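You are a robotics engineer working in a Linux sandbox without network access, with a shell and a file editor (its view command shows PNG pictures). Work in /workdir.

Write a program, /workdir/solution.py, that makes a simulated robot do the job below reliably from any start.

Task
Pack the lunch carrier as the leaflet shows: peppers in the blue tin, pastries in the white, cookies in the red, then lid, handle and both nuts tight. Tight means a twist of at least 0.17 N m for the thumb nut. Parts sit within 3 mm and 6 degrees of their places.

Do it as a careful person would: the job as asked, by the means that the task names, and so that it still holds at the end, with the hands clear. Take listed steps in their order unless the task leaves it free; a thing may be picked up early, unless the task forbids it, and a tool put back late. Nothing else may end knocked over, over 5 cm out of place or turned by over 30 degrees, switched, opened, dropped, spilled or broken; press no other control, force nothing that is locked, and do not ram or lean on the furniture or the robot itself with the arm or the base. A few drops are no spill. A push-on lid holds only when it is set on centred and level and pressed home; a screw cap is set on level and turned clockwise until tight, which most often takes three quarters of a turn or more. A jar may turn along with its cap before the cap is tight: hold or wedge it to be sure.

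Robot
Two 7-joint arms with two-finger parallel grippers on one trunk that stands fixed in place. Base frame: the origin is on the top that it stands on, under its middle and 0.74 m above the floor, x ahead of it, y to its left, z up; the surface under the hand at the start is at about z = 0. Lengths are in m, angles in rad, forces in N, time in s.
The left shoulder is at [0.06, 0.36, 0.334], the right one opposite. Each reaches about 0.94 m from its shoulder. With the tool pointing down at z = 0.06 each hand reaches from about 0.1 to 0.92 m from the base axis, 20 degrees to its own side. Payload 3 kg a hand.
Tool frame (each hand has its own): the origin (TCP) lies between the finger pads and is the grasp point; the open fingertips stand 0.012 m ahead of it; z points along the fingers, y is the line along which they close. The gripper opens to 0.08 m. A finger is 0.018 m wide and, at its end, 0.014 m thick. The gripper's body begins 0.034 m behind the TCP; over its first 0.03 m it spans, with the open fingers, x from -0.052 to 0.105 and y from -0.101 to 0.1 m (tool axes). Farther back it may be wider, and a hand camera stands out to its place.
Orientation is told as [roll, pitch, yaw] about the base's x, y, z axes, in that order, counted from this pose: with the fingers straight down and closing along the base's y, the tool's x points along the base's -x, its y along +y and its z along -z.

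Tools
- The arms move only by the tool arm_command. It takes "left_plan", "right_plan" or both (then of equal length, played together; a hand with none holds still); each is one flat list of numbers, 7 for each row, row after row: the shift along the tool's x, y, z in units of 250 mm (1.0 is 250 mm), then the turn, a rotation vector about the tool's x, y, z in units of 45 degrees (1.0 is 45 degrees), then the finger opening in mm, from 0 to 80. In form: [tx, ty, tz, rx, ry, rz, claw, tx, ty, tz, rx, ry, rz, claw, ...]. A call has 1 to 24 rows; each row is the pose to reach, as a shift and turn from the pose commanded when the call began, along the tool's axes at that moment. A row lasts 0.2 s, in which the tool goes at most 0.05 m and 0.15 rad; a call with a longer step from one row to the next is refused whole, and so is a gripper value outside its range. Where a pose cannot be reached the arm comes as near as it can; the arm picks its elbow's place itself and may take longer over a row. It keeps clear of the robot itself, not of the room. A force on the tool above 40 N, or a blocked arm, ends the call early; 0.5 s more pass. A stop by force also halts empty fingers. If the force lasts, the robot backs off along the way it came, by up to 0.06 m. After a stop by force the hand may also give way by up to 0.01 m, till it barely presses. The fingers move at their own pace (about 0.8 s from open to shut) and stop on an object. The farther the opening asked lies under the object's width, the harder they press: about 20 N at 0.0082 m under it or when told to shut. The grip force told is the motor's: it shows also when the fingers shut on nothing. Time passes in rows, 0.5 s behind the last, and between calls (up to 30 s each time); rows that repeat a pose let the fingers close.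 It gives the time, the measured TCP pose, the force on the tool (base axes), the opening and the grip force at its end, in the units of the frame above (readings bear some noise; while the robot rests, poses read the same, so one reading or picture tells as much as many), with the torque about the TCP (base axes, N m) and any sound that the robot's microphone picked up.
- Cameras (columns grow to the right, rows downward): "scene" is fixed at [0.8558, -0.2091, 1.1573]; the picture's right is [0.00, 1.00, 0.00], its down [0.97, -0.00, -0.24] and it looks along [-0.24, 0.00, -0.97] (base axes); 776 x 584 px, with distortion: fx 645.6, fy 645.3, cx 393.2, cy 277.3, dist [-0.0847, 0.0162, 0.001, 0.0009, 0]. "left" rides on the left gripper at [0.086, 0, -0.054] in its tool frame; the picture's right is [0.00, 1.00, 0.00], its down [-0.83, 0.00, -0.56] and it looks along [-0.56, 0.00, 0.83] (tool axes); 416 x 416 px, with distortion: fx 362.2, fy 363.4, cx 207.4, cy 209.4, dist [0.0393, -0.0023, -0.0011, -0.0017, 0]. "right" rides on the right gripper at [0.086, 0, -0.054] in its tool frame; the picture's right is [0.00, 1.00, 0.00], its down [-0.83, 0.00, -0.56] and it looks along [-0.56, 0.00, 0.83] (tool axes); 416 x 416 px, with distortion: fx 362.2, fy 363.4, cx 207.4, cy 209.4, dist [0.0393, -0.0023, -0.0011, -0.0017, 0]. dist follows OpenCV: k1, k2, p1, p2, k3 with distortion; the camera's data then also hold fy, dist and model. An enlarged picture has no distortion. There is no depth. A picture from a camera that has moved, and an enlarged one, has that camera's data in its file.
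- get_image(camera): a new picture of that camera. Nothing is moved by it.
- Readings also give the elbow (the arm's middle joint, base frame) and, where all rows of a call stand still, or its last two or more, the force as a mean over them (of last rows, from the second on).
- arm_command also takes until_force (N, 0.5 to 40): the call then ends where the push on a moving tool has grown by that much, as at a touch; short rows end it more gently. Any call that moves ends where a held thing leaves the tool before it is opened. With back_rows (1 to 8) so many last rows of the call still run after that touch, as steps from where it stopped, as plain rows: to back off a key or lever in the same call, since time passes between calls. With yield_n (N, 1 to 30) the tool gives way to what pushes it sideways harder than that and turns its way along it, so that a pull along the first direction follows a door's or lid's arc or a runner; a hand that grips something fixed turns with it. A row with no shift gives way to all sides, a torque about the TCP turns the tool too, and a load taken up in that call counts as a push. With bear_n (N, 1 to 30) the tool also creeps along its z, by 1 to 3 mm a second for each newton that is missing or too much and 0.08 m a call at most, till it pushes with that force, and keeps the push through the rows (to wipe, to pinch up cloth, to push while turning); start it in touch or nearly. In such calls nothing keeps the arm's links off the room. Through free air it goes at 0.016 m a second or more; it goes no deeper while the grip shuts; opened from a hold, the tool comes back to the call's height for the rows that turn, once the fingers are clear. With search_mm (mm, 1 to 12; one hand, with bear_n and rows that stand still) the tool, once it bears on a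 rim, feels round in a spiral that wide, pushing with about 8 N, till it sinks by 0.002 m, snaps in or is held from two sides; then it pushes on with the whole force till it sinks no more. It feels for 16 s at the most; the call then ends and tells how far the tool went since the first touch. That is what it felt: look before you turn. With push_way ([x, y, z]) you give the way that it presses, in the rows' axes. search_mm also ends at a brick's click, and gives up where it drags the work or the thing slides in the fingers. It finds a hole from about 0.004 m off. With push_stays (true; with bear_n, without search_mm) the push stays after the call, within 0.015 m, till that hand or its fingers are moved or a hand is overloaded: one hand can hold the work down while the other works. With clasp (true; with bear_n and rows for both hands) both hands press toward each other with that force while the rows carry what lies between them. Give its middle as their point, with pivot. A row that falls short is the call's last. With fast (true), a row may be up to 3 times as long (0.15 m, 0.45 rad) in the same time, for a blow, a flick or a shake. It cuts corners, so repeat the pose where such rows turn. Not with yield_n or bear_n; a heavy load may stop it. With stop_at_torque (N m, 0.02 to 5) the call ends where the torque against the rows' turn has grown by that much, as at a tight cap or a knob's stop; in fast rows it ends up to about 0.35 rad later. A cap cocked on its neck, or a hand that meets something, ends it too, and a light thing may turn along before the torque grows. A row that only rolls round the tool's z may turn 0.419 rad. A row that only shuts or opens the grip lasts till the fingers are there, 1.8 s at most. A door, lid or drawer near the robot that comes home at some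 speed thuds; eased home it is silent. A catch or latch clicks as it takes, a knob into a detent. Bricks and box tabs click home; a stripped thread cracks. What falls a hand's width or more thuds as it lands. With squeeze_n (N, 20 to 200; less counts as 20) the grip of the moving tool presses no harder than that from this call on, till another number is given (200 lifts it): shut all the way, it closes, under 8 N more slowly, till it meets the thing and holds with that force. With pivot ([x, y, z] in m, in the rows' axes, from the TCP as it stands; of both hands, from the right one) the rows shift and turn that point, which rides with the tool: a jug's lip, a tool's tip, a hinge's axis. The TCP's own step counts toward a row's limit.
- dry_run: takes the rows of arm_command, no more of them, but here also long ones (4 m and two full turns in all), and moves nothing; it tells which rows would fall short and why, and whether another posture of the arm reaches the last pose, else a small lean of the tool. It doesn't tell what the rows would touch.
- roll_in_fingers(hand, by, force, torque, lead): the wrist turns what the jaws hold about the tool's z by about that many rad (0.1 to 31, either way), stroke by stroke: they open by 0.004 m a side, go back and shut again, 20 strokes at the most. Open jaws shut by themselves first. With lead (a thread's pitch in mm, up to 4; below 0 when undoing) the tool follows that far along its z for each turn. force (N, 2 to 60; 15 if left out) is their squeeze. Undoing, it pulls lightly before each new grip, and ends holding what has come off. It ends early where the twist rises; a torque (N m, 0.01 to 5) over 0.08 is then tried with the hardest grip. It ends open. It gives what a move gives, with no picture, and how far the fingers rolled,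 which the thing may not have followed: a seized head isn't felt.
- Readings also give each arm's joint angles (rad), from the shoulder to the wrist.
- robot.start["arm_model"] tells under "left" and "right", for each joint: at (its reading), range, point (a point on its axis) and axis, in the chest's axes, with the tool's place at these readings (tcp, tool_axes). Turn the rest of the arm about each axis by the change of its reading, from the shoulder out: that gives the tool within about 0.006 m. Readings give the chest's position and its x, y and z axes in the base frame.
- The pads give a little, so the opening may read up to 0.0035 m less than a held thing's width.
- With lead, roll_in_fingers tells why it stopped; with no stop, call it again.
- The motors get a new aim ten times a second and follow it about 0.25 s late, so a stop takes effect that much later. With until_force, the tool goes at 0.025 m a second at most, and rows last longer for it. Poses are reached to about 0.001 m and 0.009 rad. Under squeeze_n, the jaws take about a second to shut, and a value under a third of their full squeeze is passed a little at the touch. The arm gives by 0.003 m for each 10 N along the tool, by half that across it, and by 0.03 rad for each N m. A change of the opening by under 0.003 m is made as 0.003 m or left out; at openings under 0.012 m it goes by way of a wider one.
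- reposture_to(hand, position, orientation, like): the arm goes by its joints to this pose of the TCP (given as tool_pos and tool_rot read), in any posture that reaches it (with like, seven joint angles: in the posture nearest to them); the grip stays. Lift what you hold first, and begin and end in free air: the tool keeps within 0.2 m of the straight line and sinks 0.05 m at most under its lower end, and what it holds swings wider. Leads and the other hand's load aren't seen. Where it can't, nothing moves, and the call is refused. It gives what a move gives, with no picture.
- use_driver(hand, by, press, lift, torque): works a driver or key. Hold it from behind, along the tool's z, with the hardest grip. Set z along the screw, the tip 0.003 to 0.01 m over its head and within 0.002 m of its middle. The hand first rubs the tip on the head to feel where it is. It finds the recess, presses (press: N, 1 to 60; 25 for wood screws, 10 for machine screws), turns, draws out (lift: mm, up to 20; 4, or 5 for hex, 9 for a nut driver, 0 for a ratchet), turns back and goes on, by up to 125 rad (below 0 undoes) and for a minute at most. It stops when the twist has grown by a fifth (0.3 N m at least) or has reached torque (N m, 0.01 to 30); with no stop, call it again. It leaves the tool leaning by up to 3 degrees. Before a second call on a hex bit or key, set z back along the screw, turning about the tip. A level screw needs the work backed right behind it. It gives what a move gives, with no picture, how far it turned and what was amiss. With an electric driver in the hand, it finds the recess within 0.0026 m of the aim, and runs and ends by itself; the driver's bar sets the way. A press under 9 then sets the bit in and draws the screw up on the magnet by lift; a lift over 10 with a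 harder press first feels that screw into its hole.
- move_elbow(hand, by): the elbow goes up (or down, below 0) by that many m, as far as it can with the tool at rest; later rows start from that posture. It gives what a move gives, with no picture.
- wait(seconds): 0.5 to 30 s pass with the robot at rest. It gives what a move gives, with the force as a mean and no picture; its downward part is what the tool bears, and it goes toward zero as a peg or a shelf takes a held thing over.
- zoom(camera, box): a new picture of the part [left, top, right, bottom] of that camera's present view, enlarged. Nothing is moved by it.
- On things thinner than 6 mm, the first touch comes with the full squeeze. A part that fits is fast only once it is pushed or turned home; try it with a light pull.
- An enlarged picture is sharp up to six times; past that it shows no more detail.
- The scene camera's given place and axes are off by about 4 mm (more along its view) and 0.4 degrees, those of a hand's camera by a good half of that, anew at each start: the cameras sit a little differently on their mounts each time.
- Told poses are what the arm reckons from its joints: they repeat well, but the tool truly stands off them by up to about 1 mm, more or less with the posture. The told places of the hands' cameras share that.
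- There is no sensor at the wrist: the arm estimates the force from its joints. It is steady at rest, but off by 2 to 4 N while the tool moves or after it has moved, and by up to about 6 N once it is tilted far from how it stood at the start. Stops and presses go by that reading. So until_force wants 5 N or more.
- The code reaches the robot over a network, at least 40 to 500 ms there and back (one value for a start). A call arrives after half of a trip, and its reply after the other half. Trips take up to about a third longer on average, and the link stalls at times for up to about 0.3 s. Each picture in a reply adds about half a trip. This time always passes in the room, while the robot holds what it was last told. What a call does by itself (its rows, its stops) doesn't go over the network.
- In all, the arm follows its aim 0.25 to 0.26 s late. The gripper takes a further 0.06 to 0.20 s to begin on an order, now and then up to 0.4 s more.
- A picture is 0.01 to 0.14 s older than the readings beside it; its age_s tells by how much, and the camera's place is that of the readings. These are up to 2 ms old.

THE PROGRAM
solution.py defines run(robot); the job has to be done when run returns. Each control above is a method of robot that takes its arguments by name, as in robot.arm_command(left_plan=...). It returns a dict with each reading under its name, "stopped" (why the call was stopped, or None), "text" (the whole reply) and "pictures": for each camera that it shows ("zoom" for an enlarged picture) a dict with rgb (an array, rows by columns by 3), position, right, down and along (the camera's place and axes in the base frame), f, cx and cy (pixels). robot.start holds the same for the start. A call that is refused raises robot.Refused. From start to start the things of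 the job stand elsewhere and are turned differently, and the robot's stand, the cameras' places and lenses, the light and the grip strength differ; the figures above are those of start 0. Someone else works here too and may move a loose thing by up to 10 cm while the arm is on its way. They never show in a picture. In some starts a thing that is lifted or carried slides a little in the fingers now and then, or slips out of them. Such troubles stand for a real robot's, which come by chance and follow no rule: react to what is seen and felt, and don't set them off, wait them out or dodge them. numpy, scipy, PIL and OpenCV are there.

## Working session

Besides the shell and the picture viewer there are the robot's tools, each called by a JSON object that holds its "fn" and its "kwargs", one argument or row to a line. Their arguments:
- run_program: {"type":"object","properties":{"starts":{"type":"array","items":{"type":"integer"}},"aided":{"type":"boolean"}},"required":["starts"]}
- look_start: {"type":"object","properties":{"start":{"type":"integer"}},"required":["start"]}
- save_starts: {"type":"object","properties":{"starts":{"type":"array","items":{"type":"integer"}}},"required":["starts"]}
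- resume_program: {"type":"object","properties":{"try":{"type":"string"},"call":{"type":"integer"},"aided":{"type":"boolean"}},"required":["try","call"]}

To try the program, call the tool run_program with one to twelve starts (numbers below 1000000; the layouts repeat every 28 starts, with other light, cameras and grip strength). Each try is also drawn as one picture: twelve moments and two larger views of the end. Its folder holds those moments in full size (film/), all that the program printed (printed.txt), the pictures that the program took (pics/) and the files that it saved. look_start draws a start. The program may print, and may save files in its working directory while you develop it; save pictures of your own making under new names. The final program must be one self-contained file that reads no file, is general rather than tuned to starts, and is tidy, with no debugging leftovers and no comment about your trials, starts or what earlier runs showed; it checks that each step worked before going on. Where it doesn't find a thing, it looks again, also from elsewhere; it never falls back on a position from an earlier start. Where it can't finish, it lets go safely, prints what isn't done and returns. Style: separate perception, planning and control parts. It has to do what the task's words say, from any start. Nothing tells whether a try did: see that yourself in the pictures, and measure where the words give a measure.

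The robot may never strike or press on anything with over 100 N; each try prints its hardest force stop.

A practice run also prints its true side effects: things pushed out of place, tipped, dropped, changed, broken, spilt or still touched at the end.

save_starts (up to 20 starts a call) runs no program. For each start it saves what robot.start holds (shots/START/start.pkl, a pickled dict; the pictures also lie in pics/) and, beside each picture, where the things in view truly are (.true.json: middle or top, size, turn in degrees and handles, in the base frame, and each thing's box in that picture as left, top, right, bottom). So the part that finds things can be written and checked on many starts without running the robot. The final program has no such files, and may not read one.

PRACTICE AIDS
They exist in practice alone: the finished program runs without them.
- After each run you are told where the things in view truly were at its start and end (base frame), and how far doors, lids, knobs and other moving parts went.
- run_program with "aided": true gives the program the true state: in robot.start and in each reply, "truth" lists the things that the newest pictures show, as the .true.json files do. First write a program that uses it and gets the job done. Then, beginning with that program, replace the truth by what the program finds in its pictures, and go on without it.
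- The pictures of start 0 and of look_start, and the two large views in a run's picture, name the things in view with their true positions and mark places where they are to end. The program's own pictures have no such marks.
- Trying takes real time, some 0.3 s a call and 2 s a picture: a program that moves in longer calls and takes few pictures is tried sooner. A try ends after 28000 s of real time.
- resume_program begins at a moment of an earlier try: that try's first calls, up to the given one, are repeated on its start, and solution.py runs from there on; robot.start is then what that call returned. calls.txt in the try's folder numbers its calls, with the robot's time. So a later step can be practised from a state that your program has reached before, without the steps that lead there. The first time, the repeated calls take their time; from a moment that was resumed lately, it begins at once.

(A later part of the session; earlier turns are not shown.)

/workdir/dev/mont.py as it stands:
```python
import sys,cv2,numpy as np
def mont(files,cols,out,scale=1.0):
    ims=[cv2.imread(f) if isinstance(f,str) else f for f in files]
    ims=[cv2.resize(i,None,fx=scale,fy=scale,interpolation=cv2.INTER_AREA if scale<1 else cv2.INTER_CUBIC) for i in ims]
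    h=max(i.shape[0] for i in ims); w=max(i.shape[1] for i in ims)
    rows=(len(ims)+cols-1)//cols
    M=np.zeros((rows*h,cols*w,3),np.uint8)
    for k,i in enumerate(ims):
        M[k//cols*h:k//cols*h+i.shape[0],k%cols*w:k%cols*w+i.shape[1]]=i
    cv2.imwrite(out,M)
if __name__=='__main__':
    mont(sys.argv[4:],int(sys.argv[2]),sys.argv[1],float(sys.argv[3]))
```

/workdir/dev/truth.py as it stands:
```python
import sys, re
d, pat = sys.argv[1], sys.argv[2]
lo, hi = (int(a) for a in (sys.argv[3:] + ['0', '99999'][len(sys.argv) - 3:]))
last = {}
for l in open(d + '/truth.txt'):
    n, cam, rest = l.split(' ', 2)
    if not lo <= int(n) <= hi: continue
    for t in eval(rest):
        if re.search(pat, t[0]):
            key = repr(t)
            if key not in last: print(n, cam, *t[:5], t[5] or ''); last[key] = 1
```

```bash
cd /workdir; cat dev/lg.sh; grep -E 'choose ->|=====|rearrange|MISHAP|inspect ->|pick ->|leant|STALL' runs/029_start30/log.txt | cut -c1-200 | head -90
```

```text
#!/bin/bash
# lg.sh run first last [width]
awk -v a=$2 -v b=$3 '{ if (match($0,/^\[ *[0-9]+/)) { n=substr($0,2,RLENGTH-1)+0; if (n>=a && n<=b) print } }' /workdir/runs/$1/log.txt | grep -vE "\] (choose [a-z]|fetch|stack [a-z]|fill [a-z]|pick [a-z]|gauge (left|right)|confirm [a-z])" | sed "s/left_plan/L/; s/right_plan/R/; s/stop_at_torque/T/; s/until_force/U/; s/squeeze_n/sq/; s/'//g; s/  */ /g; s/the commanded pose.*//" | cut -c1-${4:-200}
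[  24   53.7] ===== 1 packing a blue tin
[  26   53.7] choose -> right pick [ 552.94 -473.7    58.99] h-24 lean 0 release [ 531.49 -220.04   55.3 ] h27 lean 0 gripcost 0.0 cpu 0.4
[  32   93.6] pick -> True cpu 0.6
[  44  118.0] ===== 2 packing a pepper
[  47  124.1] choose -> left pick [654.18  19.94  41.  ] h-120 lean 13 release [ 514.07 -144.64   43.3 ] h-108 lean 13 gripcost 0 cpu 1.0
[  53  133.4] pick -> True cpu 0.5
[  62  152.0] ===== 3 packing a pepper
[  65  156.8] choose -> left pick [629.14 216.15  41.  ] h-75 lean 13 release [ 497.64 -194.5    43.3 ] h-108 lean 13 gripcost 2 cpu 0.7
[  71  166.8] pick -> True cpu 0.5
[  80  186.4] ===== 4 packing a pepper
[  85  199.1] inspect -> pepper p=[654.8  -79.26  17.18] yaw=-86.7 tilt=84.9 q=0.44 cpu 1.6
[  85  199.1] choose -> none cpu 1.2
[  85  199.1] rearrange pepper
[  85  199.1] choose -> none cpu 0.8
[  88  213.9] choose -> left pick [ 656.28 -104.9    22.96] h-87 lean 15 release [657.3  -16.78  31.09] h-57 lean 14 gripcost 1.875 cpu 4.7
[  94  223.4] pick -> True cpu 0.6
[ 103  240.3] inspect -> pepper p=[642.44   4.92  25.39] yaw=-56.8 tilt=85.1 q=0.69 cpu 1.4
[ 103  240.3] choose -> none cpu 1.9
[ 103  240.3] rearrange pepper
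[ 106  255.2] choose -> right pick [655.61 -15.15  27.47] h123 lean 37 release [643.61 186.82  32.09] h-177 lean 48 gripcost 0.0 cpu 8.0
[ 108  258.5] pick -> False cpu 0.3
[ 108  258.5] choose -> none cpu 1.7
[ 108  258.5] rearrange pepper
[ 110  258.5] choose -> right pick [655.54 -14.38  28.27] h127 lean 37 release [603.16 186.91  32.09] h157 lean 52 gripcost 0.0 cpu 9.6
[ 116  278.1] pick -> True cpu 0.5
[ 124  293.9] choose -> left pick [605.44 181.14  41.  ] h-68 lean 13 release [ 481.35 -161.68   43.3 ] h-18 lean 13 gripcost 0 cpu 1.1
[ 131  306.9] pick -> True cpu 0.6
[ 140  326.4] ===== 5 packing a pepper
[ 144  337.1] inspect -> pepper p=[653.11 287.18  17.3 ] yaw=89.4 tilt=84.6 q=0.73 cpu 1.2
[ 144  337.1] choose -> none cpu 1.6
[ 144  337.1] rearrange pepper
[ 146  337.1] choose -> left pick [653.67 311.15  19.59] h-91 lean 29 release [643.52 141.26  32.09] h-91 lean 56 gripcost 0.0 cpu 7.8
[ 152  356.3] MISHAP in pick the pepper is not in the fingers
[ 179  440.9] inspect -> pepper p=[654.03 286.67  17.18] yaw=89.6 tilt=85.7 q=0.75 cpu 1.5
[ 179  440.9] choose -> none cpu 1.7
[ 179  440.9] rearrange pepper
[ 181  440.9] choose -> left pick [654.19 310.69  19.  ] h-90 lean 30 release [643.52 141.29  32.09] h-90 lean 56 gripcost 0.0 cpu 5.1
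[ 187  458.0] inspect -> pepper p=[653.61 287.04  17.03] yaw=89.5 tilt=85.3 q=0.75 cpu 1.5
[ 187  458.0] pick -> False cpu 1.6
[ 187  458.0] choose -> none cpu 1.7
[ 187  458.0] rearrange pepper
[ 189  458.0] choose -> left pick [653.7  311.05  18.99] h-90 lean 33 release [643.51 141.29  32.09] h-120 lean 52 gripcost 0.0 cpu 7.5
[ 195  481.7] inspect -> pepper p=[653.77 287.08  17.1 ] yaw=89.8 tilt=85.6 q=0.75 cpu 1.4
[ 195  481.7] pick -> False cpu 1.7
[ 195  481.7] choose -> none cpu 1.7
[ 195  481.7] rearrange pepper
[ 197  481.7] choose -> left pick [653.84 311.1   18.94] h-90 lean 34 release [643.51 141.29  32.09] h-120 lean 52 gripcost 0.0 cpu 7.7
[ 203  503.6] inspect -> pepper p=[653.51 287.2   17.12] yaw=90.6 tilt=85.6 q=0.75 cpu 1.5
[ 203  503.6] pick -> False cpu 1.8
[ 203  503.6] choose -> none cpu 1.7
[ 203  503.6] rearrange pepper
[ 205  503.6] choose -> left pick [653.64 311.22  18.98] h-90 lean 34 release [643.51 141.29  32.09] h-120 lean 52 gripcost 0.0 cpu 7.6
[ 211  525.4] inspect -> pepper p=[653.77 287.28  17.09] yaw=89.2 tilt=85.4 q=0.75 cpu 1.4
[ 211  525.4] pick -> False cpu 1.6
[ 211  525.4] choose -> none cpu 1.7
[ 211  525.4] rearrange pepper
[ 213  525.4] choose -> left pick [653.9  311.29  19.02] h-90 lean 33 release [643.51 141.29  32.09] h-120 lean 52 gripcost 0.0 cpu 7.6
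[ 219  547.3] inspect -> pepper p=[653.61 287.09  17.08] yaw=89.2 tilt=85.4 q=0.75 cpu 1.9
[ 219  547.3] pick -> False cpu 2.1
[ 219  547.3] choose -> none cpu 1.3
[ 219  547.3] rearrange pepper
[ 221  547.3] choose -> left pick [653.67 311.1   19.  ] h-90 lean 33 release [643.51 141.29  32.09] h-120 lean 52 gripcost 0.0 cpu 7.1
[ 227  570.3] inspect -> pepper p=[653.7  287.32  17.08] yaw=91.0 tilt=85.5 q=0.75 cpu 1.4
[ 227  570.3] pick -> False cpu 1.7
[ 227  570.3] choose -> none cpu 1.6
[ 227  570.3] rearrange pepper
[ 229  570.3] choose -> left pick [653.83 311.34  19.  ] h-90 lean 33 release [643.51 141.29  32.09] h-120 lean 52 gripcost 0.0 cpu 7.8
[ 235  592.3] inspect -> pepper p=[653.68 287.24  16.95] yaw=89.2 tilt=85.3 q=0.75 cpu 1.5
[ 235  592.3] pick -> False cpu 1.7
[ 235  592.3] choose -> none cpu 1.8
[ 235  592.3] rearrange pepper
[ 237  592.3] choose -> left pick [653.83 311.25  18.93] h-90 lean 33 release [643.51 141.29  32.09] h-120 lean 52 gripcost 0.0 cpu 7.0
[ 243  613.8] inspect -> pepper p=[653.8  287.24  17.12] yaw=90.9 tilt=85.4 q=0.75 cpu 1.6
[ 243  613.8] pick -> False cpu 1.8
[ 243  613.8] MISHAP in fetch no pepper could be taken up
[ 258  660.7] inspect -> pepper p=[654.14 287.33  17.37] yaw=89.1 tilt=85.8 q=0.77 cpu 1.4
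[ 258  660.7] choose -> none cpu 1.7
[ 258  660.7] rearrange pepper
[ 260  660.7] choose -> left pick [654.52 311.35  19.15] h-91 lean 30 release [643.52 141.3   32.09] h-91 lean 56 gripcost 0.0 cpu 7.9
[ 267  682.9] inspect -> pepper p=[653.76 287.51  17.12] yaw=89.4 tilt=85.4 q=0.77 cpu 1.6
[ 267  682.9] pick -> False cpu 1.8
[ 267  682.9] choose -> none cpu 1.8
[ 267  682.9] rearrange pepper
[ 269  682.9] choose -> left pick [653.86 311.52  19.06] h-90 lean 33 release [643.51 141.29  32.09] h-120 lean 52 gripcost 0.0 cpu 7.9
[ 275  705.4] inspect -> pepper p=[653.51 287.16  17.11] yaw=90.9 tilt=85.4 q=0.77 cpu 1.5
[ 275  705.4] pick -> False cpu 1.7
[ 275  705.4] choose -> none cpu 1.6
[ 275  705.4] rearrange pepper
[ 277  705.4] choose -> left pick [653.66 311.17  19.04] h-90 lean 33 release [643.51 141.29  32.09] h-120 lean 52 gripcost 0.0 cpu 7.5
[ 283  727.3] inspect -> pepper p=[653.82 287.16  17.13] yaw=89.8 tilt=85.5 q=0.77 cpu 1.2
```

```bash
cd /workdir && grep -E 'choose ->|=====|rearrange|MISHAP|inspect ->|pick ->|leant|STALL|gauge ->|confirm ->' runs/029_start29/log.txt | cut -c1-220 | head -70
```

```text
[  24   52.8] ===== 1 packing a blue tin
[  26   52.8] choose -> right pick [ 599.78 -485.51   58.99] h1 lean 0 release [ 563.52 -180.98   55.3 ] h87 lean 0 gripcost 0.0 cpu 0.5
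[  32   90.7] pick -> True cpu 0.7
[  36   97.6] gauge -> load in tool [-0.93 54.56 51.57] nominal [ 0.  55.8 51. ] rot [ 1.19 -0.47 -0.91] cpu 1.6
[  44  114.9] confirm -> rel [0.  0.  4.3] want (0, 0, 4.3) error 0.0 mm 0.0 deg cpu 1.6
[  44  114.9] ===== 2 packing a pepper
[  47  119.8] choose -> left pick [617.28 107.08  41.  ] h-75 lean 13 release [ 490.36 -158.73   43.3 ] h-48 lean 13 gripcost 0 cpu 0.7
[  53  128.1] pick -> True cpu 0.5
[  56  131.2] gauge -> load in tool [-1.74  0.77 32.99] nominal [-1.38  0.   33.55] rot [-1.25  0.48 -0.58] cpu 1.0
[  62  146.6] confirm -> rel [21.94 23.56  6.  ] want (22.7, 22.7, 6.0) error 1.2 mm 0.0 deg cpu 1.2
[  62  146.6] ===== 3 packing a pepper
[  64  146.6] choose -> left pick [558.64 200.51  41.  ] h-120 lean 13 release [ 525.4  -197.68   43.3 ] h132 lean 13 gripcost 0 cpu 0.6
[  70  159.5] pick -> True cpu 0.4
[  73  163.7] gauge -> load in tool [-2.6   0.19 33.97] nominal [-1.38  0.   33.55] rot [ 0.13  0.18 -0.04] cpu 0.7
[  79  178.4] confirm -> rel [-23.15 -23.96   6.  ] want (-22.7, -22.7, 6.0) error 1.3 mm 0.0 deg cpu 1.3
[  79  178.4] ===== 4 packing a pepper
[  84  190.0] inspect -> pepper p=[637.31 -80.85  16.54] yaw=-95.3 tilt=84.7 q=0.58 cpu 1.5
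[  84  190.0] choose -> none cpu 1.4
[  84  190.0] rearrange pepper
[  84  190.0] choose -> none cpu 2.2
[  86  190.0] choose -> right pick [ 635.37 -106.44   22.42] h86 lean 31 release [ 625.74 -344.69   31.09] h56 lean 30 gripcost 2.875 cpu 17.4
[  92  225.9] pick -> True cpu 0.6
[ 100  239.5] inspect -> pepper p=[ 638.68 -323.85   24.49] yaw=-123.6 tilt=85.1 q=0.88 cpu 1.4
[ 100  239.5] choose -> none cpu 1.6
[ 100  239.5] rearrange pepper
[ 102  239.5] choose -> right pick [ 624.97 -343.55   26.56] h55 lean 29 release [ 636.9  -375.48   32.09] h85 lean 56 gripcost 0.0 cpu 6.8
[ 108  258.5] pick -> True cpu 0.6
[ 115  267.8] choose -> right pick [ 641.55 -371.38   41.  ] h41 lean 13 release [ 489.36 -195.75   43.3 ] h42 lean 13 gripcost 0 cpu 0.8
[ 121  277.9] pick -> True cpu 0.6
[ 124  280.8] gauge -> load in tool [-3.01 -0.26 32.62] nominal [-1.38  0.   33.55] rot [ 1.52 -0.1   0.55] cpu 0.9
[ 130  295.4] confirm -> rel [-23.36  24.48   6.  ] want (-22.7, 22.7, 6.0) error 1.9 mm 0.0 deg cpu 1.5
[ 130  295.4] ===== 5 packing a pepper
[ 134  303.6] inspect -> pepper p=[680.93  41.64  17.03] yaw=-0.2 tilt=85.8 q=0.43 cpu 1.5
[ 134  303.6] choose -> none cpu 1.5
[ 134  303.6] rearrange pepper
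[ 134  303.6] choose -> none cpu 4.0
[ 138  323.4] choose -> left pick [706.69  41.53  22.42] h180 lean 2 release [662.88 -45.92  31.09] h150 lean 2 gripcost 0.875 cpu 4.4
[ 144  332.0] pick -> True cpu 0.5
[ 154  351.4] inspect -> pepper p=[643.04 -35.09  24.47] yaw=-29.4 tilt=85.1 q=0.76 cpu 1.5
[ 154  351.4] choose -> none cpu 1.8
[ 154  351.4] rearrange pepper
[ 157  367.0] choose -> right pick [663.81 -47.11  26.51] h150 lean 37 release [640.44  58.11  32.09] h150 lean 48 gripcost 0.0 cpu 8.9
[ 164  376.9] pick -> True cpu 0.5
[ 166  381.0] MISHAP in set_down the pepper is not in the fingers
[ 182  401.1] choose -> left pick [642.15  44.06  41.  ] h-90 lean 13 release [ 524.81 -198.11   43.3 ] h134 lean 13 gripcost 0 cpu 0.9
[ 188  437.7] pick -> True cpu 0.5
[ 193  446.6] gauge -> load in tool [-1.91  0.21 33.23] nominal [-1.38  0.   33.55] rot [-0.4   0.64 -0.15] cpu 1.1
[ 194  454.9] MISHAP in fill the pepper met something on its way into the blue tin
[ 224  497.8] choose -> left pick [636.27  47.32  41.  ] h-165 lean 13 release [ 526.5  -196.45   43.3 ] h135 lean 13 gripcost 0 cpu 0.9
[ 230  510.1] pick -> True cpu 0.6
[ 233  513.2] gauge -> load in tool [-2.19  0.08 34.15] nominal [-1.38  0.   33.55] rot [-0.02  0.59 -0.13] cpu 0.9
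[ 234  521.2] MISHAP in fill the pepper met something on its way into the blue tin
[ 263  558.3] choose -> left pick [636.44  48.46  41.  ] h-165 lean 13 release [ 526.71 -196.17   43.3 ] h135 lean 13 gripcost 0 cpu 1.1
[ 269  570.6] pick -> True cpu 0.6
[ 272  573.8] gauge -> load in tool [-1.04 -0.03 34.2 ] nominal [-1.38  0.   33.55] rot [0.37 0.71 0.02] cpu 1.6
[ 273  582.4] MISHAP in fill the pepper met something on its way into the blue tin
[ 291  605.2] choose -> left pick [637.51  51.33  41.  ] h-0 lean 13 release [ 525.59 -197.25   43.3 ] h-43 lean 13 gripcost 2 cpu 0.9
[ 297  644.6] pick -> True cpu 0.6
[ 300  648.5] gauge -> load in tool [ 2.31 -0.02 33.1 ] nominal [ 1.38  0.   33.55] rot [-0.07  0.56 -0.04] cpu 1.2
[ 301  656.8] MISHAP in fill the pepper met something on its way into the blue tin
```

```bash
cd /workdir && grep -E 'choose ->|=====|rearrange|MISHAP|inspect ->|pick ->|leant|STALL|gauge ->|confirm ->' runs/029_start33/log.txt | cut -c1-220 | head -70
```

```text
[  34   93.3] ===== 1 packing a blue tin
[  36   93.3] choose -> right pick [ 676.93 -415.06   58.99] h87 lean 0 release [ 587.34 -186.06   55.3 ] h84 lean 0 gripcost 0.0 cpu 0.4
[  42  133.9] pick -> True cpu 0.6
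[  46  140.3] gauge -> load in tool [-0.13 54.84 51.13] nominal [ 0.  55.8 51. ] rot [ 1.25 -0.08  0.11] cpu 1.4
[  50  150.9] STALL right want [ 588.51 -185.92   50.54] h84 gap 4.208947174038419 0.0716941835380441 [ 0.2   0.52  0.11  2.16 -0.1   0.49 -1.08] [ 0.44  0.45 -0.11  1.4   0.5   1.41 -1.86] every row is in reach
[  53  154.1] STALL right want [ 588.9  -186.4   216.51] h84 gap 4.1170140149366325 0.19480565034447989 [ 0.15  0.19  0.16  2.15 -0.03  0.82 -1.13] [ 0.44  0.45 -0.11  1.4   0.5   1.41 -1.86] every row is in reach
[  56  156.9] confirm -> rel [0.  0.  4.3] want (0, 0, 4.3) error 0.0 mm 0.0 deg cpu 1.6
[  56  156.9] ===== 2 packing a pepper
[  59  161.8] choose -> left pick [665.15  62.68  41.  ] h0 lean 13 release [ 516.35 -160.19   43.3 ] h-51 lean 13 gripcost 0 cpu 0.8
[  65  170.7] pick -> True cpu 0.5
[  68  173.4] gauge -> load in tool [-3.   -0.03 33.12] nominal [-1.38  0.   33.55] rot [ 0.52  0.26 -0.1 ] cpu 0.9
[  74  187.9] confirm -> rel [21.61 24.92  6.  ] want (22.7, 22.7, 6.0) error 2.5 mm 0.0 deg cpu 1.3
[  74  187.9] ===== 3 packing a pepper
[  76  187.9] choose -> left pick [623.07 130.7   41.  ] h30 lean 13 release [ 549.54 -201.16   43.3 ] h-51 lean 13 gripcost 2 cpu 0.9
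[  82  199.0] pick -> True cpu 0.6
[  85  202.6] gauge -> load in tool [ 1.45 -0.49 33.15] nominal [ 1.38  0.   33.55] rot [ 0.99 -0.06 -0.2 ] cpu 1.1
[  92  218.9] confirm -> rel [-20.65 -21.39   6.  ] want (-22.7, -22.7, 6.0) error 2.4 mm 0.0 deg cpu 0.9
[  92  218.9] ===== 4 packing a pepper
[  97  230.8] inspect -> pepper p=[673.07 -82.1   17.  ] yaw=-80.9 tilt=85.3 q=0.65 cpu 1.4
[  97  230.8] choose -> none cpu 1.3
[  97  230.8] rearrange pepper
[  97  230.8] choose -> none cpu 1.5
[ 100  244.7] choose -> left pick [ 676.51 -103.54   22.72] h-81 lean 15 release [644.17  77.68  31.23] h-81 lean 14 gripcost 2.875 cpu 4.3
[ 106  253.8] pick -> True cpu 0.6
[ 115  268.4] inspect -> pepper p=[640.64  98.09  24.64] yaw=-82.5 tilt=85.4 q=0.71 cpu 1.3
[ 115  268.4] choose -> none cpu 1.7
[ 115  268.4] rearrange pepper
[ 117  268.4] choose -> left pick [643.72  74.28  26.59] h-83 lean 45 release [640.38  53.66  32.09] h-143 lean 40 gripcost 0.0 cpu 7.7
[ 120  286.7]     arm {'left_plan': 3, 'until_force': 6.0} l [649.7  72.4  46.2] h-81.3 F[ 0.  -0.1  0.5] Tz-0.16 w52.4/0.1  3 (left hand): the arm was blocked (forearm on something outside); the commanded pose is now th
[ 120  286.7] MISHAP in pick the fingers met something on their way down to the pepper
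[ 143  365.6] inspect -> pepper p=[640.13  97.3   23.5 ] yaw=-80.1 tilt=82.1 q=0.75 cpu 1.4
[ 143  365.6] choose -> none cpu 1.8
[ 143  365.6] rearrange pepper
[ 145  365.6] choose -> left pick [644.29  73.81  26.82] h-80 lean 46 release [640.     8.28  32.09] h-80 lean 36 gripcost 0.0 cpu 8.4
[ 150  384.9]     arm {'left_plan': 3, 'until_force': 6.0} l [648.6  72.7  61.4] h-81.2 F[-0.3  1.2  1.3] Tz-0.29 w52.4/0.1  2 (left hand): the arm was blocked (forearm on something outside); the commanded pose is now th
[ 150  384.9] MISHAP in pick the fingers met something on their way down to the pepper
[ 165  422.4] inspect -> pepper p=[642.15  97.89  24.19] yaw=-83.0 tilt=83.4 q=0.75 cpu 1.3
[ 165  422.4] choose -> none cpu 1.9
[ 165  422.4] rearrange pepper
[ 167  422.4] choose -> left pick [645.11  74.14  26.97] h-83 lean 47 release [640.01   8.22  32.09] h-83 lean 36 gripcost 0.0 cpu 8.6
[ 170  442.1]     arm {'left_plan': 3, 'until_force': 6.0} l [649.7  72.2  55.4] h-81.1 F[ 0.  -0.2  0.8] Tz-0.16 w52.4/0.0  3 (left hand): the arm was blocked (forearm on something outside); the commanded pose is now th
[ 170  442.1] MISHAP in pick the fingers met something on their way down to the pepper
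[ 171  443.5]     arm {'left_plan': 4} l [648.8  72.4 219.2] h-81.2 F[1.3 0.2 0.1] Tz-0.04 w52.4/0.0  the left forearm leant on something, up to 6 N hardest press of base, trunk or arm so far: 43 N stops so far: 3
[ 194  525.8] inspect -> pepper p=[640.57  97.2   23.59] yaw=-79.9 tilt=81.9 q=0.75 cpu 1.5
[ 194  525.8] choose -> none cpu 1.8
[ 194  525.8] rearrange pepper
[ 196  525.8] choose -> left pick [644.73  73.72  26.96] h-80 lean 46 release [639.99   8.29  32.09] h-80 lean 36 gripcost 0.0 cpu 8.0
[ 200  544.4]     arm {'left_plan': 3, 'until_force': 6.0} l [649.3  72.6  62.2] h-81.2 F[ 1.4  1.1 -0.4] Tz0.01 w52.4/0.0  2 (left hand): the arm was blocked (forearm on something outside); the commanded pose is now the
[ 200  544.4] MISHAP in pick the fingers met something on their way down to the pepper
[ 223  628.3] inspect -> pepper p=[640.38  97.45  24.04] yaw=-80.8 tilt=84.0 q=0.76 cpu 1.5
[ 223  628.3] choose -> none cpu 1.8
[ 223  628.3] rearrange pepper
[ 225  628.3] choose -> left pick [644.19  73.8   26.56] h-81 lean 48 release [640.01   8.2   32.09] h-81 lean 36 gripcost 0.0 cpu 9.4
[ 226  644.5]     arm {'left_plan': 13} l [645.4  73.4  75.9] h-81.3 F[0.6 0.2 0.1] Tz-0.17 w52.4/0.0 13 (left hand): the arm was blocked (forearm on something outside); the commanded pose is now the measured one the lef
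[ 226  644.5] MISHAP in pick a move was stopped: stopped in row 13 (left hand): the arm was blocked (forearm on something outside); the commanded pose is now the measured one
```

```bash
cd /workdir && bash dev/lg.sh 029_start30 144 160 260; bash dev/lg.sh 029_start30 181 187 260; ls runs/029_start30/ | grep jpg | sed -n 20,40p | tr '\n' ' '
```

```text
[ 144 337.1] inspect -> pepper p=[653.11 287.18 17.3 ] yaw=89.4 tilt=84.6 q=0.73 cpu 1.2
[ 144 337.1] choose -> none cpu 1.6
[ 144 337.1] rearrange pepper
[ 146 337.1] choose -> left pick [653.67 311.15 19.59] h-91 lean 29 release [643.52 141.26 32.09] h-91 lean 56 gripcost 0.0 cpu 7.8
[ 147 350.3] arm {L: 6} l [653.2 312.2 64.8] h-91.3 F[-1.3 -0.5 0.9] Tz0.14 w52.4/0.1 
[ 148 350.3] fit025 pick | pepper p=[652.82 287.84 17.87] yaw=88.1 tilt=85.2 q=0.45 d=[0.18 0.66 0.35] r=[-0.6 0.03 -1.3 ] slips [[0.0, -0.0, -0.4]] 
[ 149 353.5] arm {L: 3, U: 6.0} l [653.5 311.9 20.2] h-92.4 F[-1.7 -1. 1.2] Tz0.24 w52.4/0.1 
[ 150 355.1] arm {L: 1, sq: 20} l [653.4 311.9 20.1] h-92.4 F[-1.8 -1. 1.4] Tz0.24 w37.2/8.7 
[ 151 356.3] arm {L: 2} l [653.4 311.9 45.6] h-92.4 F[-1.6 0.2 0. ] Tz-0.03 w37.2/8.4 
[ 152 356.3] fit026 holds | pepper p=[653.1 286.37 43.48] yaw=90.3 tilt=85.7 q=0.76 d=[ 0.12 -1.46 -0.07] r=[-0.52 0.31 1.92] slips [[-0.7, 0.4, 0.0]] paint 0.00 cpu 0.2
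[ 152 356.3] MISHAP in pick the pepper is not in the fingers
[ 152 356.3] take_stock
[ 153 356.3] fit027 holds | pepper p=[653.11 286.38 43.32] yaw=90.3 tilt=85.7 q=0.76 d=[ 0.13 -1.45 -0.23] r=[-0.51 0.31 1.91] slips [[-0.8, 0.4, 0.1]] paint 0.00 cpu 0.1
[ 154 358.9] arm {L: 1} l [653.5 311.9 45.4] h-92.4 F[-1.6 0.1 0.4] Tz-0.04 w41.3/0.0 
[ 155 360.6] arm {L: 4} l [653.5 312. 219. ] h-92.4 F[ 0.6 -0.7 1. ] Tz-0.08 w41.3/0.1 
[ 155 360.6] survey
[ 156 366.6] arm {L: 21, R: 21} l [398. 151.6 461.7] h-0.3 F[-1.1 -0.1 -0.9] Tz-0.03 w41.3/0.0 r [ 307.7 -419.7 486.2] h-0.1 F[-0.1 0.5 -1.5] Tz-0.07 w52.4/0.0 
[ 159 369.7] arm {L: 6, R: 6} l [559.9 251. 356.3] h-0.1 F[-0.8 -0.5 -0.7] Tz0.1 w41.3/0.0 r [ 520.5 -280.1 426.4] h-0.1 F[-1.8 -1.4 0.4] Tz-0.15 w52.4/0.1 
[ 181 440.9] choose -> left pick [654.19 310.69 19. ] h-90 lean 30 release [643.52 141.29 32.09] h-90 lean 56 gripcost 0.0 cpu 5.1
[ 182 451.6] arm {L: 6} l [654.1 311.1 63.8] h-90.3 F[-0.7 0.2 0.8] Tz0.29 w52.4/0.0 
[ 183 451.6] fit028 pick | pepper p=[653.66 288.09 18.01] yaw=89.0 tilt=85.3 q=0.36 d=[-0.13 1.4 0.96] r=[ 0.35 -0. -0.67] slips [[0.0, -0.0, -0.4]] 
[ 183 451.6] inspect pepper
[ 184 454.2] arm {L: 5} l [676.5 368.1 181.5] h-110.3 F[-1.2 0.3 -0.5] Tz0.09 w52.4/0.1 
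[ 186 458.0] arm {L: 12} l [717.6 295.8 181.9] h170.1 F[-1.6 0.3 0.4] Tz0.12 w52.4/0.0 
[ 187 458.0] inspect -> pepper p=[653.61 287.04 17.03] yaw=89.5 tilt=85.3 q=0.75 cpu 1.5
[ 187 458.0] pick -> False cpu 1.6
[ 187 458.0] choose -> none cpu 1.7
[ 187 458.0] rearrange pepper
fit020_holds.jpg fit021_pick.jpg fit022_holds.jpg fit023_gauge.jpg fit024_check.jpg fit025_pick.jpg fit026_holds.jpg fit027_holds.jpg fit028_pick.jpg fit029_pick.jpg fit030_pick.jpg fit031_pick.jpg fit032_pick.jpg fit033_pick.jpg fit034_pick.jpg fit035_pick.jpg fit036_pick.jpg fit037_pick.jpg fit038_pick.jpg fit039_pick.jpg fit040_pick.jpg 
```

```bash
cd /workdir && python3 dev/mont.py /tmp/a.jpg 3 0.62 runs/029_start30/fit025_pick.jpg runs/029_start30/fit026_holds.jpg runs/029_start30/fit028_pick.jpg
```

```text
(no output)
```

View /tmp/a.jpg

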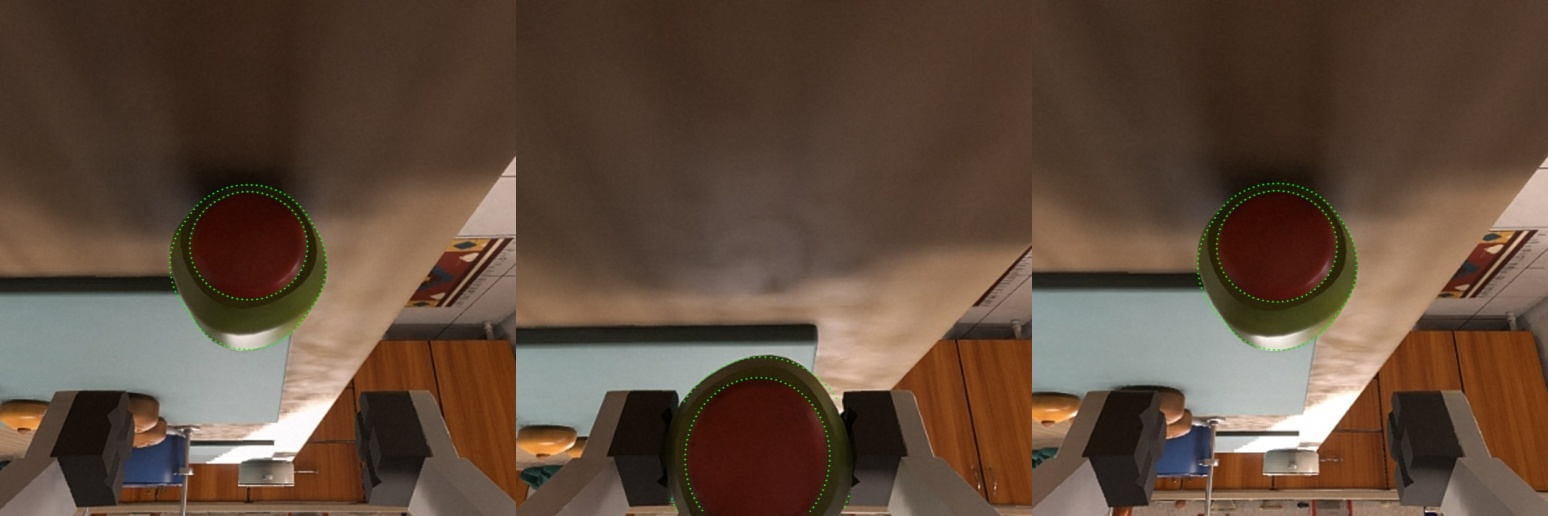

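```bash
cd /workdir && bash dev/lg.sh 029_start29 157 168 230; bash dev/lg.sh 029_start29 188 196 260; bash dev/lg.sh 029_start29 233 235 260;  bash dev/lg.sh 029_start29 272 274 260; bash dev/lg.sh 029_start29 300 302 260; python3 dev/truth.py runs/029_start29 'pepper|blue' 125 131;  python3 dev/truth.py runs/029_start29 'pepper|blue' 191 193
```

```text
[ 157 367.0] choose -> right pick [663.81 -47.11 26.51] h150 lean 37 release [640.44 58.11 32.09] h150 lean 48 gripcost 0.0 cpu 8.9
[ 158 369.5] arm {R: 6} r [663. -46.4 71.4] h149.9 F[ 0. -2. 2.3] Tz-0.1 w52.2/0.1 
[ 159 370.7] elbow right [ 0.26 1.03 0.14 1.15 0.37 1.42 -2.4 ] 
[ 160 370.7] fit026 pick | pepper p=[642.99 -35.39 25.49] yaw=-29.4 tilt=84.9 q=0.75 d=[-0.05 -0.29 1.11] r=[-0.13 -0.23 0.03] slips [[0.0, -0.0, -0.1]] 
[ 161 373.8] arm {R: 3, U: 6.0} r [663.6 -47.1 27.5] h149.9 F[-1.3 1.3 2.9] Tz0.12 w52.2/0.1 
[ 162 375.8] arm {R: 1, sq: 20} r [663.6 -47.1 27.7] h149.9 F[-1.2 1.1 2.9] Tz0.11 w37.5/8.8 
[ 163 376.9] arm {R: 2} r [663.6 -47.3 52.4] h149.8 F[-0.1 0.4 0.3] Tz0.04 w37.5/8.8 
[ 164 376.9] fit027 holds | pepper p=[641.84 -33.84 51.48] yaw=-31.2 tilt=86.1 q=0.81 d=[-1.49 1.11 0.85] r=[ 0.32 1.08 -1.44] slips [[-0.1, -1.0, -0.2]] paint 1.00 cpu 0.1
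[ 164 376.9] pick -> True cpu 0.5
[ 164 376.9] set_down right 
[ 165 381.0] arm {R: 13} r [640.6 56.7 58.4] h152.3 F[-1.3 -0.7 1.5] Tz0.35 w34.9/0.1 stopped in row 13 (right hand): the held thing left the tool; 
[ 166 381.0] fit028 holds | pepper p=[642.34 55.95 27.73] yaw=-29.3 tilt=2.2 q=0.37 d=[ 3.11 -1.74 -5.1 ] r=[ 1.16 1.14 -0.14] slips [[-1.0, -0.1, 1.2]] paint 0.67 cpu 0.2
[ 166 381.0] MISHAP in set_down the pepper is not in the fingers
[ 166 381.0] take_stock
[ 167 381.0] fit029 holds | pepper p=[642.39 55.94 27.57] yaw=-29.3 tilt=2.2 q=0.36 d=[ 3.12 -1.77 -5.26] r=[ 1.2 1.05 -0.16] slips [[-1.0, -0.0, 1.2]] paint 0.67 cpu 0.1
[ 168 383.2] arm {R: 1} r [640.6 56.6 58.4] h152.3 F[-1.1 -0.3 1. ] Tz0.34 w38.9/0.3 
[ 188 437.7] fit031 holds | pepper p=[642.28 47.71 31.42] yaw=-89.9 tilt=0.6 q=0.68 d=[-0.11 -1.53 -2.09] r=[ 0.3 -0.51 0.08] slips [[0.4, 0.4, 0.5]] paint 1.00 cpu 0.1
[ 188 437.7] pick -> True cpu 0.5
[ 189 443.3] arm {L: 20, R: 20} l [ 525.1 -198.9 212.9] h134.2 F[ 0.9 -0.5 1.1] Tz-0.05 w37.2/9.8 r [ 375.4 -406.4 363.7] h59.9 F[-0.2 -0.9 -0.3] Tz0.05 w38.9/0.1 
[ 190 445.2] elbow left [ 0.7 0.57 0.21 1.64 -0.22 0.72 -2.93] 
[ 191 446.6] elbow right [-0.26 -0.84 -0.1 2.77 0.4 1.15 -1.53] 
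[ 193 446.6] fit032 gauge | pepper p=[ 528.82 -202.85 180.68] yaw=134.0 tilt=0.8 q=0.64 d=[ 0.38 -0.59 1.28] r=[-0.03 -0.46 -0.05] | blue tin p=[ 508.16 -178.16 4.3 ] yaw=0.1 tilt=0.0 q=0.50 d=[ 1.39 1.36 -0. ] r=[0. 0. 0.94] slips [[0.0, -0.1, 0.8], [-0.1, 0.
[ 193 446.6] gauge -> load in tool [-1.91 0.21 33.23] nominal [-1.38 0. 33.55] rot [-0.4 0.64 -0.15] cpu 1.1
[ 194 454.9] arm {L: 8, U: 6.0} l [ 526.6 -197.4 81.7] h135.0 F[ 1.5 -0.1 0.6] Tz0.03 w37.2/9.5 l changed by as much as was asked; 
[ 194 454.9] MISHAP in fill the pepper met something on its way into the blue tin
[ 194 454.9] take_stock
[ 195 454.9] fit033 holds | pepper p=[ 529.61 -201.32 48.88] yaw=135.4 tilt=1.9 q=0.69 d=[-0.4 0.38 0.01] r=[-1.25 1.29 0.27] slips [[0.1, -0.0, -0.0]] paint 1.00 cpu 0.2
[ 196 457.5] arm {L: 3} l [ 526. -198. 212.] h134.9 F[ 0.6 -0.8 0. ] Tz0.01 w37.2/9.5 
[ 196 457.5] set_down left 
[ 233 513.2] fit036 gauge | pepper p=[ 531.2 -201.56 179.21] yaw=135.3 tilt=0.4 q=0.69 d=[ 0.49 -0.61 0.88] r=[-0.16 -0.54 -0.04] | blue tin p=[ 508.27 -177.98 4.3 ] yaw=0.4 tilt=0.0 q=0.50 d=[ 0.11 0.18 -0. ] r=[0. 0. 0.3] slips [[0.4, 0.1, 0.8], [-0.3, 0.2, 
[ 233 513.2] gauge -> load in tool [-2.19 0.08 34.15] nominal [-1.38 0. 33.55] rot [-0.02 0.59 -0.13] cpu 0.9
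[ 234 521.2] arm {L: 8, U: 6.0} l [ 527.9 -197.2 83.3] h135.2 F[-0.2 -1.2 2.9] Tz0.01 w37.0/9.1 l changed by as much as was asked; 
[ 234 521.2] MISHAP in fill the pepper met something on its way into the blue tin
[ 234 521.2] take_stock
[ 235 521.2] fit037 holds | pepper p=[ 531.37 -200.26 49.49] yaw=135.3 tilt=0.8 q=0.71 d=[-0.32 0.37 -0. ] r=[ 0.71 0.13 -0.06] slips [[-0.0, -0.2, 0.0]] paint 1.00 cpu 0.1
[ 272 573.8] fit040 gauge | pepper p=[ 532.01 -200.78 180.48] yaw=135.4 tilt=1.2 q=0.71 d=[ 0.29 -0.46 1.46] r=[-0.18 -0.66 -0.05] | blue tin p=[ 508.47 -177.9 4.3 ] yaw=0.5 tilt=0.0 q=0.52 d=[ 0.2 0.08 -0. ] r=[0. 0. 0.14] slips [[0.3, 0.1, 0.9], [-0.1, 0.3, 
[ 272 573.8] gauge -> load in tool [-1.04 -0.03 34.2 ] nominal [-1.38 0. 33.55] rot [0.37 0.71 0.02] cpu 1.6
[ 273 582.4] arm {L: 8, U: 6.0} l [ 526.6 -196. 83.6] h135.4 F[0.1 0.1 3.2] Tz0.05 w37.0/9.0 l changed by as much as was asked; 
[ 273 582.4] MISHAP in fill the pepper met something on its way into the blue tin
[ 273 582.4] take_stock
[ 274 582.4] fit041 holds | pepper p=[ 531.01 -200.47 50.29] yaw=135.4 tilt=0.4 q=0.71 d=[-0.05 -0.03 0.32] r=[ 0.18 -0.23 -0.04] slips [[0.2, 0.2, -0.1]] paint 1.00 cpu 0.2
[ 300 648.5] fit044 gauge | pepper p=[ 529.76 -200.37 181.01] yaw=137.2 tilt=0.5 q=0.67 d=[-1.09 0.95 1.36] r=[ 0.19 -0.52 -0.08] | blue tin p=[ 508.48 -178.64 4.3 ] yaw=2.2 tilt=0.0 q=0.55 d=[ 1.85 0.97 -0. ] r=[0. 0. 0.14] slips [[-0.4, 0.6, 1.3], [0.3, -0.9
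[ 300 648.5] gauge -> load in tool [ 2.31 -0.02 33.1 ] nominal [ 1.38 0. 33.55] rot [-0.07 0.56 -0.04] cpu 1.2
[ 301 656.8] arm {L: 8, U: 6.0} l [ 528.2 -196.8 83.3] h-42.9 F[ 3.6 1.1 -0.1] Tz-0.01 w37.0/9.5 l changed by as much as was asked; 
[ 301 656.8] MISHAP in fill the pepper met something on its way into the blue tin
[ 301 656.8] FAILED packing a pepper
[ 301 656.8] retire
[ 302 656.8] fit045 holds | pepper p=[ 532.13 -200.88 49.86] yaw=137.1 tilt=1.1 q=0.66 d=[ 0.28 -0.34 -0.76] r=[0.73 1.2 0.05] slips [[0.1, 0.2, 0.2]] paint 1.00 cpu 0.1
128 right blue food tin [0.509, -0.179, 0.032] -93.0 0 [0.004, 0.06] 
128 right stuffed pepper [0.484, -0.2, 0.031] 77.0 0 [0.01, 0.051] 
128 right stuffed pepper [0.703, 0.042, 0.02] 99.0 86 [-0.009, 0.048] 
128 right stuffed pepper [0.486, -0.155, 0.031] -63.0 0 [0.01, 0.051] 
128 right stuffed pepper [0.532, -0.203, 0.031] 58.0 0 [0.01, 0.051] 
192 right blue food tin [0.509, -0.179, 0.032] -93.0 0 [0.004, 0.06] 
192 right stuffed pepper [0.484, -0.2, 0.031] 77.0 0 [0.01, 0.051] 
192 right stuffed pepper [0.529, -0.204, 0.202] -19.0 0 [0.181, 0.222] 
192 right stuffed pepper [0.486, -0.155, 0.031] -63.0 0 [0.01, 0.051] 
192 right stuffed pepper [0.532, -0.203, 0.031] 58.0 0 [0.01, 0.051] 
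193 left stuffed pepper [0.53, -0.204, 0.202] -19.0 0 [0.181, 0.222] 
```

```bash
cd /workdir && bash dev/lg.sh 029_start33 106 122 330; awk '$1>=115 && $1<=121' runs/029_start33/joints.txt; awk '$1>=148 && $1<=150' runs/029_start33/joints.txt; sed -n '/survey ->/,/frame/p' runs/029_start33/log.txt | head -24; grep -n leant runs/029_start33/log.txt | cut -c1-400; ls runs/029_start33/film
```

```text
[ 106 253.8] fit017 holds | pepper p=[673.7 -84.06 45.09] yaw=-80.2 tilt=92.9 q=0.71 d=[ 0.28 -0.85 -0.43] r=[-0.24 -0.03 0.33] slips [[-0.6, 0.1, 0.1]] paint 0.65 cpu 0.1
[ 106 253.8] pick -> True cpu 0.6
[ 106 253.8] set_down left 
[ 107 256.7] arm {L: 5} l [643.9 76.9 56.3] h-81.1 F[ 0. 0.2 -0.8] Tz-0.09 w37.4/7.9 
[ 108 258.4] arm {L: 2, U: 6.0} l [644.3 77.9 32.6] h-81.1 F[0. 0.1 0.5] Tz0.06 w37.4/7.9 
[ 109 259.7] arm {L: 1} l [644.3 77.7 31.9] h-81.6 F[0. 0.1 0.4] Tz0.07 w52.4/0.1 
[ 110 260.8] arm {L: 1} l [644. 77.5 72. ] h-81.6 F[ 0.9 -0.2 0.9] Tz-0.06 w52.4/0.0 
[ 110 260.8] inspect pepper
[ 111 263.1] arm {L: 6} l [676.7 134.7 190.5] h-119.8 F[-0.1 0.9 -0.8] Tz-0.02 w52.4/0.1 
[ 113 267.2] arm {L: 12} l [704.8 57.5 189.4] h160.0 F[0. 0.1 0.1] Tz-0.01 w52.4/0.0 
[ 114 268.4] elbow left [ 0.17 0.68 0.34 1.48 -0.24 1.04 -2.92] 
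[ 115 268.4] inspect -> pepper p=[640.64 98.09 24.64] yaw=-82.5 tilt=85.4 q=0.71 cpu 1.3
[ 115 268.4] choose -> none cpu 1.7
[ 115 268.4] rearrange pepper
[ 117 268.4] choose -> left pick [643.72 74.28 26.59] h-83 lean 45 release [640.38 53.66 32.09] h-143 lean 40 gripcost 0.0 cpu 7.7
[ 118 283.9] arm {L: 20} l [643.2 74.2 72.1] h-82.5 F[ 1.1 0.1 -1. ] Tz0.07 w52.4/0.0 
[ 119 283.9] fit018 pick | pepper p=[641.93 97.53 24.52] yaw=-81.9 tilt=84.6 q=0.68 d=[ 1.5 -0.51 0.17] r=[-0.8 -0.11 0.6 ] slips [[-0.0, 0.0, 0.7]] 
[ 120 286.7] arm {L: 3, U: 6.0} l [649.7 72.4 46.2] h-81.3 F[ 0. -0.1 0.5] Tz-0.16 w52.4/0.1 3 (left hand): the arm was blocked (forearm on something outside); 
[ 120 286.7] MISHAP in pick the fingers met something on their way down to the pepper
[ 120 286.7] take_stock
[ 121 288.3] arm {L: 4} l [649.4 72.3 219.7] h-81.3 F[1.3 0. 0. ] Tz-0.09 w52.4/0.0 hardest press of base, trunk or arm so far: 43 N stops so far: 1
[ 121 288.3] survey
[ 122 293.2] arm {L: 20, R: 20} l [398.6 149.1 461.9] h0.0 F[-0.9 1. -0.3] Tz-0.14 w52.4/0.0 r [ 307.8 -420.6 485.5] h-0.1 F[ 1.2 -0.2 -1.5] Tz-0.01 w20.7/0.0 hardest press of base, trunk or arm so far: 43 N stops so far: 1
118 [0.799, 1.033, -0.276, 1.208, -0.332, 1.485, -0.726] [-0.302, 0.538, 0.243, 1.225, 0.194, 1.71, -2.347]
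120 [0.778, 1.087, -0.264, 1.168, -0.319, 1.449, -0.707] [-0.302, 0.538, 0.243, 1.225, 0.194, 1.71, -2.347]
121 [0.803, 0.817, -0.279, 1.199, -0.367, 1.66, -0.805] [-0.302, 0.538, 0.243, 1.225, 0.194, 1.71, -2.347]
148 [0.791, 1.063, -0.272, 1.154, -0.319, 1.532, -0.702] [-0.682, -0.443, 0.696, 2.183, 0.225, 1.911, -0.108]
150 [0.794, 1.098, -0.276, 1.126, -0.342, 1.524, -0.712] [-0.682, -0.443, 0.696, 2.183, 0.225, 1.911, -0.108]
[  34   93.3] survey -> 
food mat p=[519.16 100.09   0.  ] yaw=-0.4 tilt=0.0 q=0.83
tin mat p=[ 537.8  -499.5    -0.01] yaw=-3.6 tilt=0.0 q=0.54
leaflet p=[315.15  64.69   0.  ] yaw=-9.7 tilt=0.0 q=0.88
pastry p=[546.32  80.23   8.  ] yaw=0.0 tilt=0.0 q=0.92
lid p=[ 484.89 -614.65    8.  ] yaw=-0.0 tilt=0.0 q=0.92
pastry p=[553.2  -15.86   8.  ] yaw=-0.0 tilt=0.0 q=0.91
cookie p=[476.28 -20.27   8.  ] yaw=-0.0 tilt=0.0 q=0.86
cookie p=[416.74 180.56   8.  ] yaw=0.0 tilt=0.0 q=0.85
cookie p=[406.73 263.66   8.  ] yaw=-0.0 tilt=0.0 q=0.84
cookie p=[457.18  43.28   8.  ] yaw=-0.0 tilt=0.0 q=0.84
nut p=[510.31 286.68  -0.  ] yaw=-0.0 tilt=0.0 q=0.82
nut p=[637.79 217.11   8.  ] yaw=0.0 tilt=0.0 q=0.79
red tin p=[ 416.33 -367.7     7.99] yaw=4.6 tilt=0.0 q=0.75
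pepper p=[583.83 283.72  16.98] yaw=88.1 tilt=85.5 q=0.73
white tin p=[ 638.9  -590.74    8.  ] yaw=90.5 tilt=0.0 q=0.69
blue tin p=[ 621.23 -411.66    7.99] yaw=86.5 tilt=0.0 q=0.67
handle p=[405.93  59.83   8.  ] yaw=89.5 tilt=0.0 q=0.65
pepper p=[672.41 -84.72  15.41] yaw=-83.2 tilt=78.7 q=0.65
pepper p=[628.44 133.8    8.  ] yaw=0.0 tilt=0.0 q=0.64
pepper p=[658.95  62.68   8.  ] yaw=0.0 tilt=0.0 q=0.61
frame p=[ 531.84 -180.29   -0.  ] yaw=84.1 tilt=0.0 q=0.68 cpu 86.9
[ 139  328.6] survey -> 
food mat p=[519.16 100.09   0.  ] yaw=-0.4 tilt=0.0 q=0.83
167:[ 120  286.7]     arm {'left_plan': 3, 'until_force': 6.0} l [649.7  72.4  46.2] h-81.3 F[ 0.  -0.1  0.5] Tz-0.16 w52.4/0.1  3 (left hand): the arm was blocked (forearm on something outside); the commanded pose is now the measured one the left forearm leant on something, up to 44 N hardest press of base, trunk or arm so far: 43 N stops so far: 1 stopped in row 3 (left hand): the arm was blocke
216:[ 150  384.9]     arm {'left_plan': 3, 'until_force': 6.0} l [648.6  72.7  61.4] h-81.2 F[-0.3  1.2  1.3] Tz-0.29 w52.4/0.1  2 (left hand): the arm was blocked (forearm on something outside); the commanded pose is now the measured one the left forearm leant on something, up to 42 N hardest press of base, trunk or arm so far: 43 N stops so far: 2 stopped in row 2 (left hand): the arm was blocke
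261:[ 170  442.1]     arm {'left_plan': 3, 'until_force': 6.0} l [649.7  72.2  55.4] h-81.1 F[ 0.  -0.2  0.8] Tz-0.16 w52.4/0.0  3 (left hand): the arm was blocked (forearm on something outside); the commanded pose is now the measured one the left forearm leant on something, up to 41 N hardest press of base, trunk or arm so far: 43 N stops so far: 3 stopped in row 3 (left hand): the arm was blocke
264:[ 171  443.5]     arm {'left_plan': 4} l [648.8  72.4 219.2] h-81.2 F[1.3 0.2 0.1] Tz-0.04 w52.4/0.0  the left forearm leant on something, up to 6 N hardest press of base, trunk or arm so far: 43 N stops so far: 3
310:[ 200  544.4]     arm {'left_plan': 3, 'until_force': 6.0} l [649.3  72.6  62.2] h-81.2 F[ 1.4  1.1 -0.4] Tz0.01 w52.4/0.0  2 (left hand): the arm was blocked (forearm on something outside); the commanded pose is now the measured one the left forearm leant on something, up to 45 N hardest press of base, trunk or arm so far: 44 N stops so far: 4 stopped in row 2 (left hand): the arm was blocked
355:[ 226  644.5]     arm {'left_plan': 13} l [645.4  73.4  75.9] h-81.3 F[0.6 0.2 0.1] Tz-0.17 w52.4/0.0 13 (left hand): the arm was blocked (forearm on something outside); the commanded pose is now the measured one the left forearm leant on something, up to 21 N hardest press of base, trunk or arm so far: 44 N stops so far: 5 stopped in row 13 (left hand): the arm was blocked (forearm on somethi
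00_0s.png
01_29s.png
02_49s.png
03_124s.png
04_151s.png
05_182s.png
06_223s.png
07_279s.png
08_362s.png
09_442s.png
10_551s.png
11_652s.png
```

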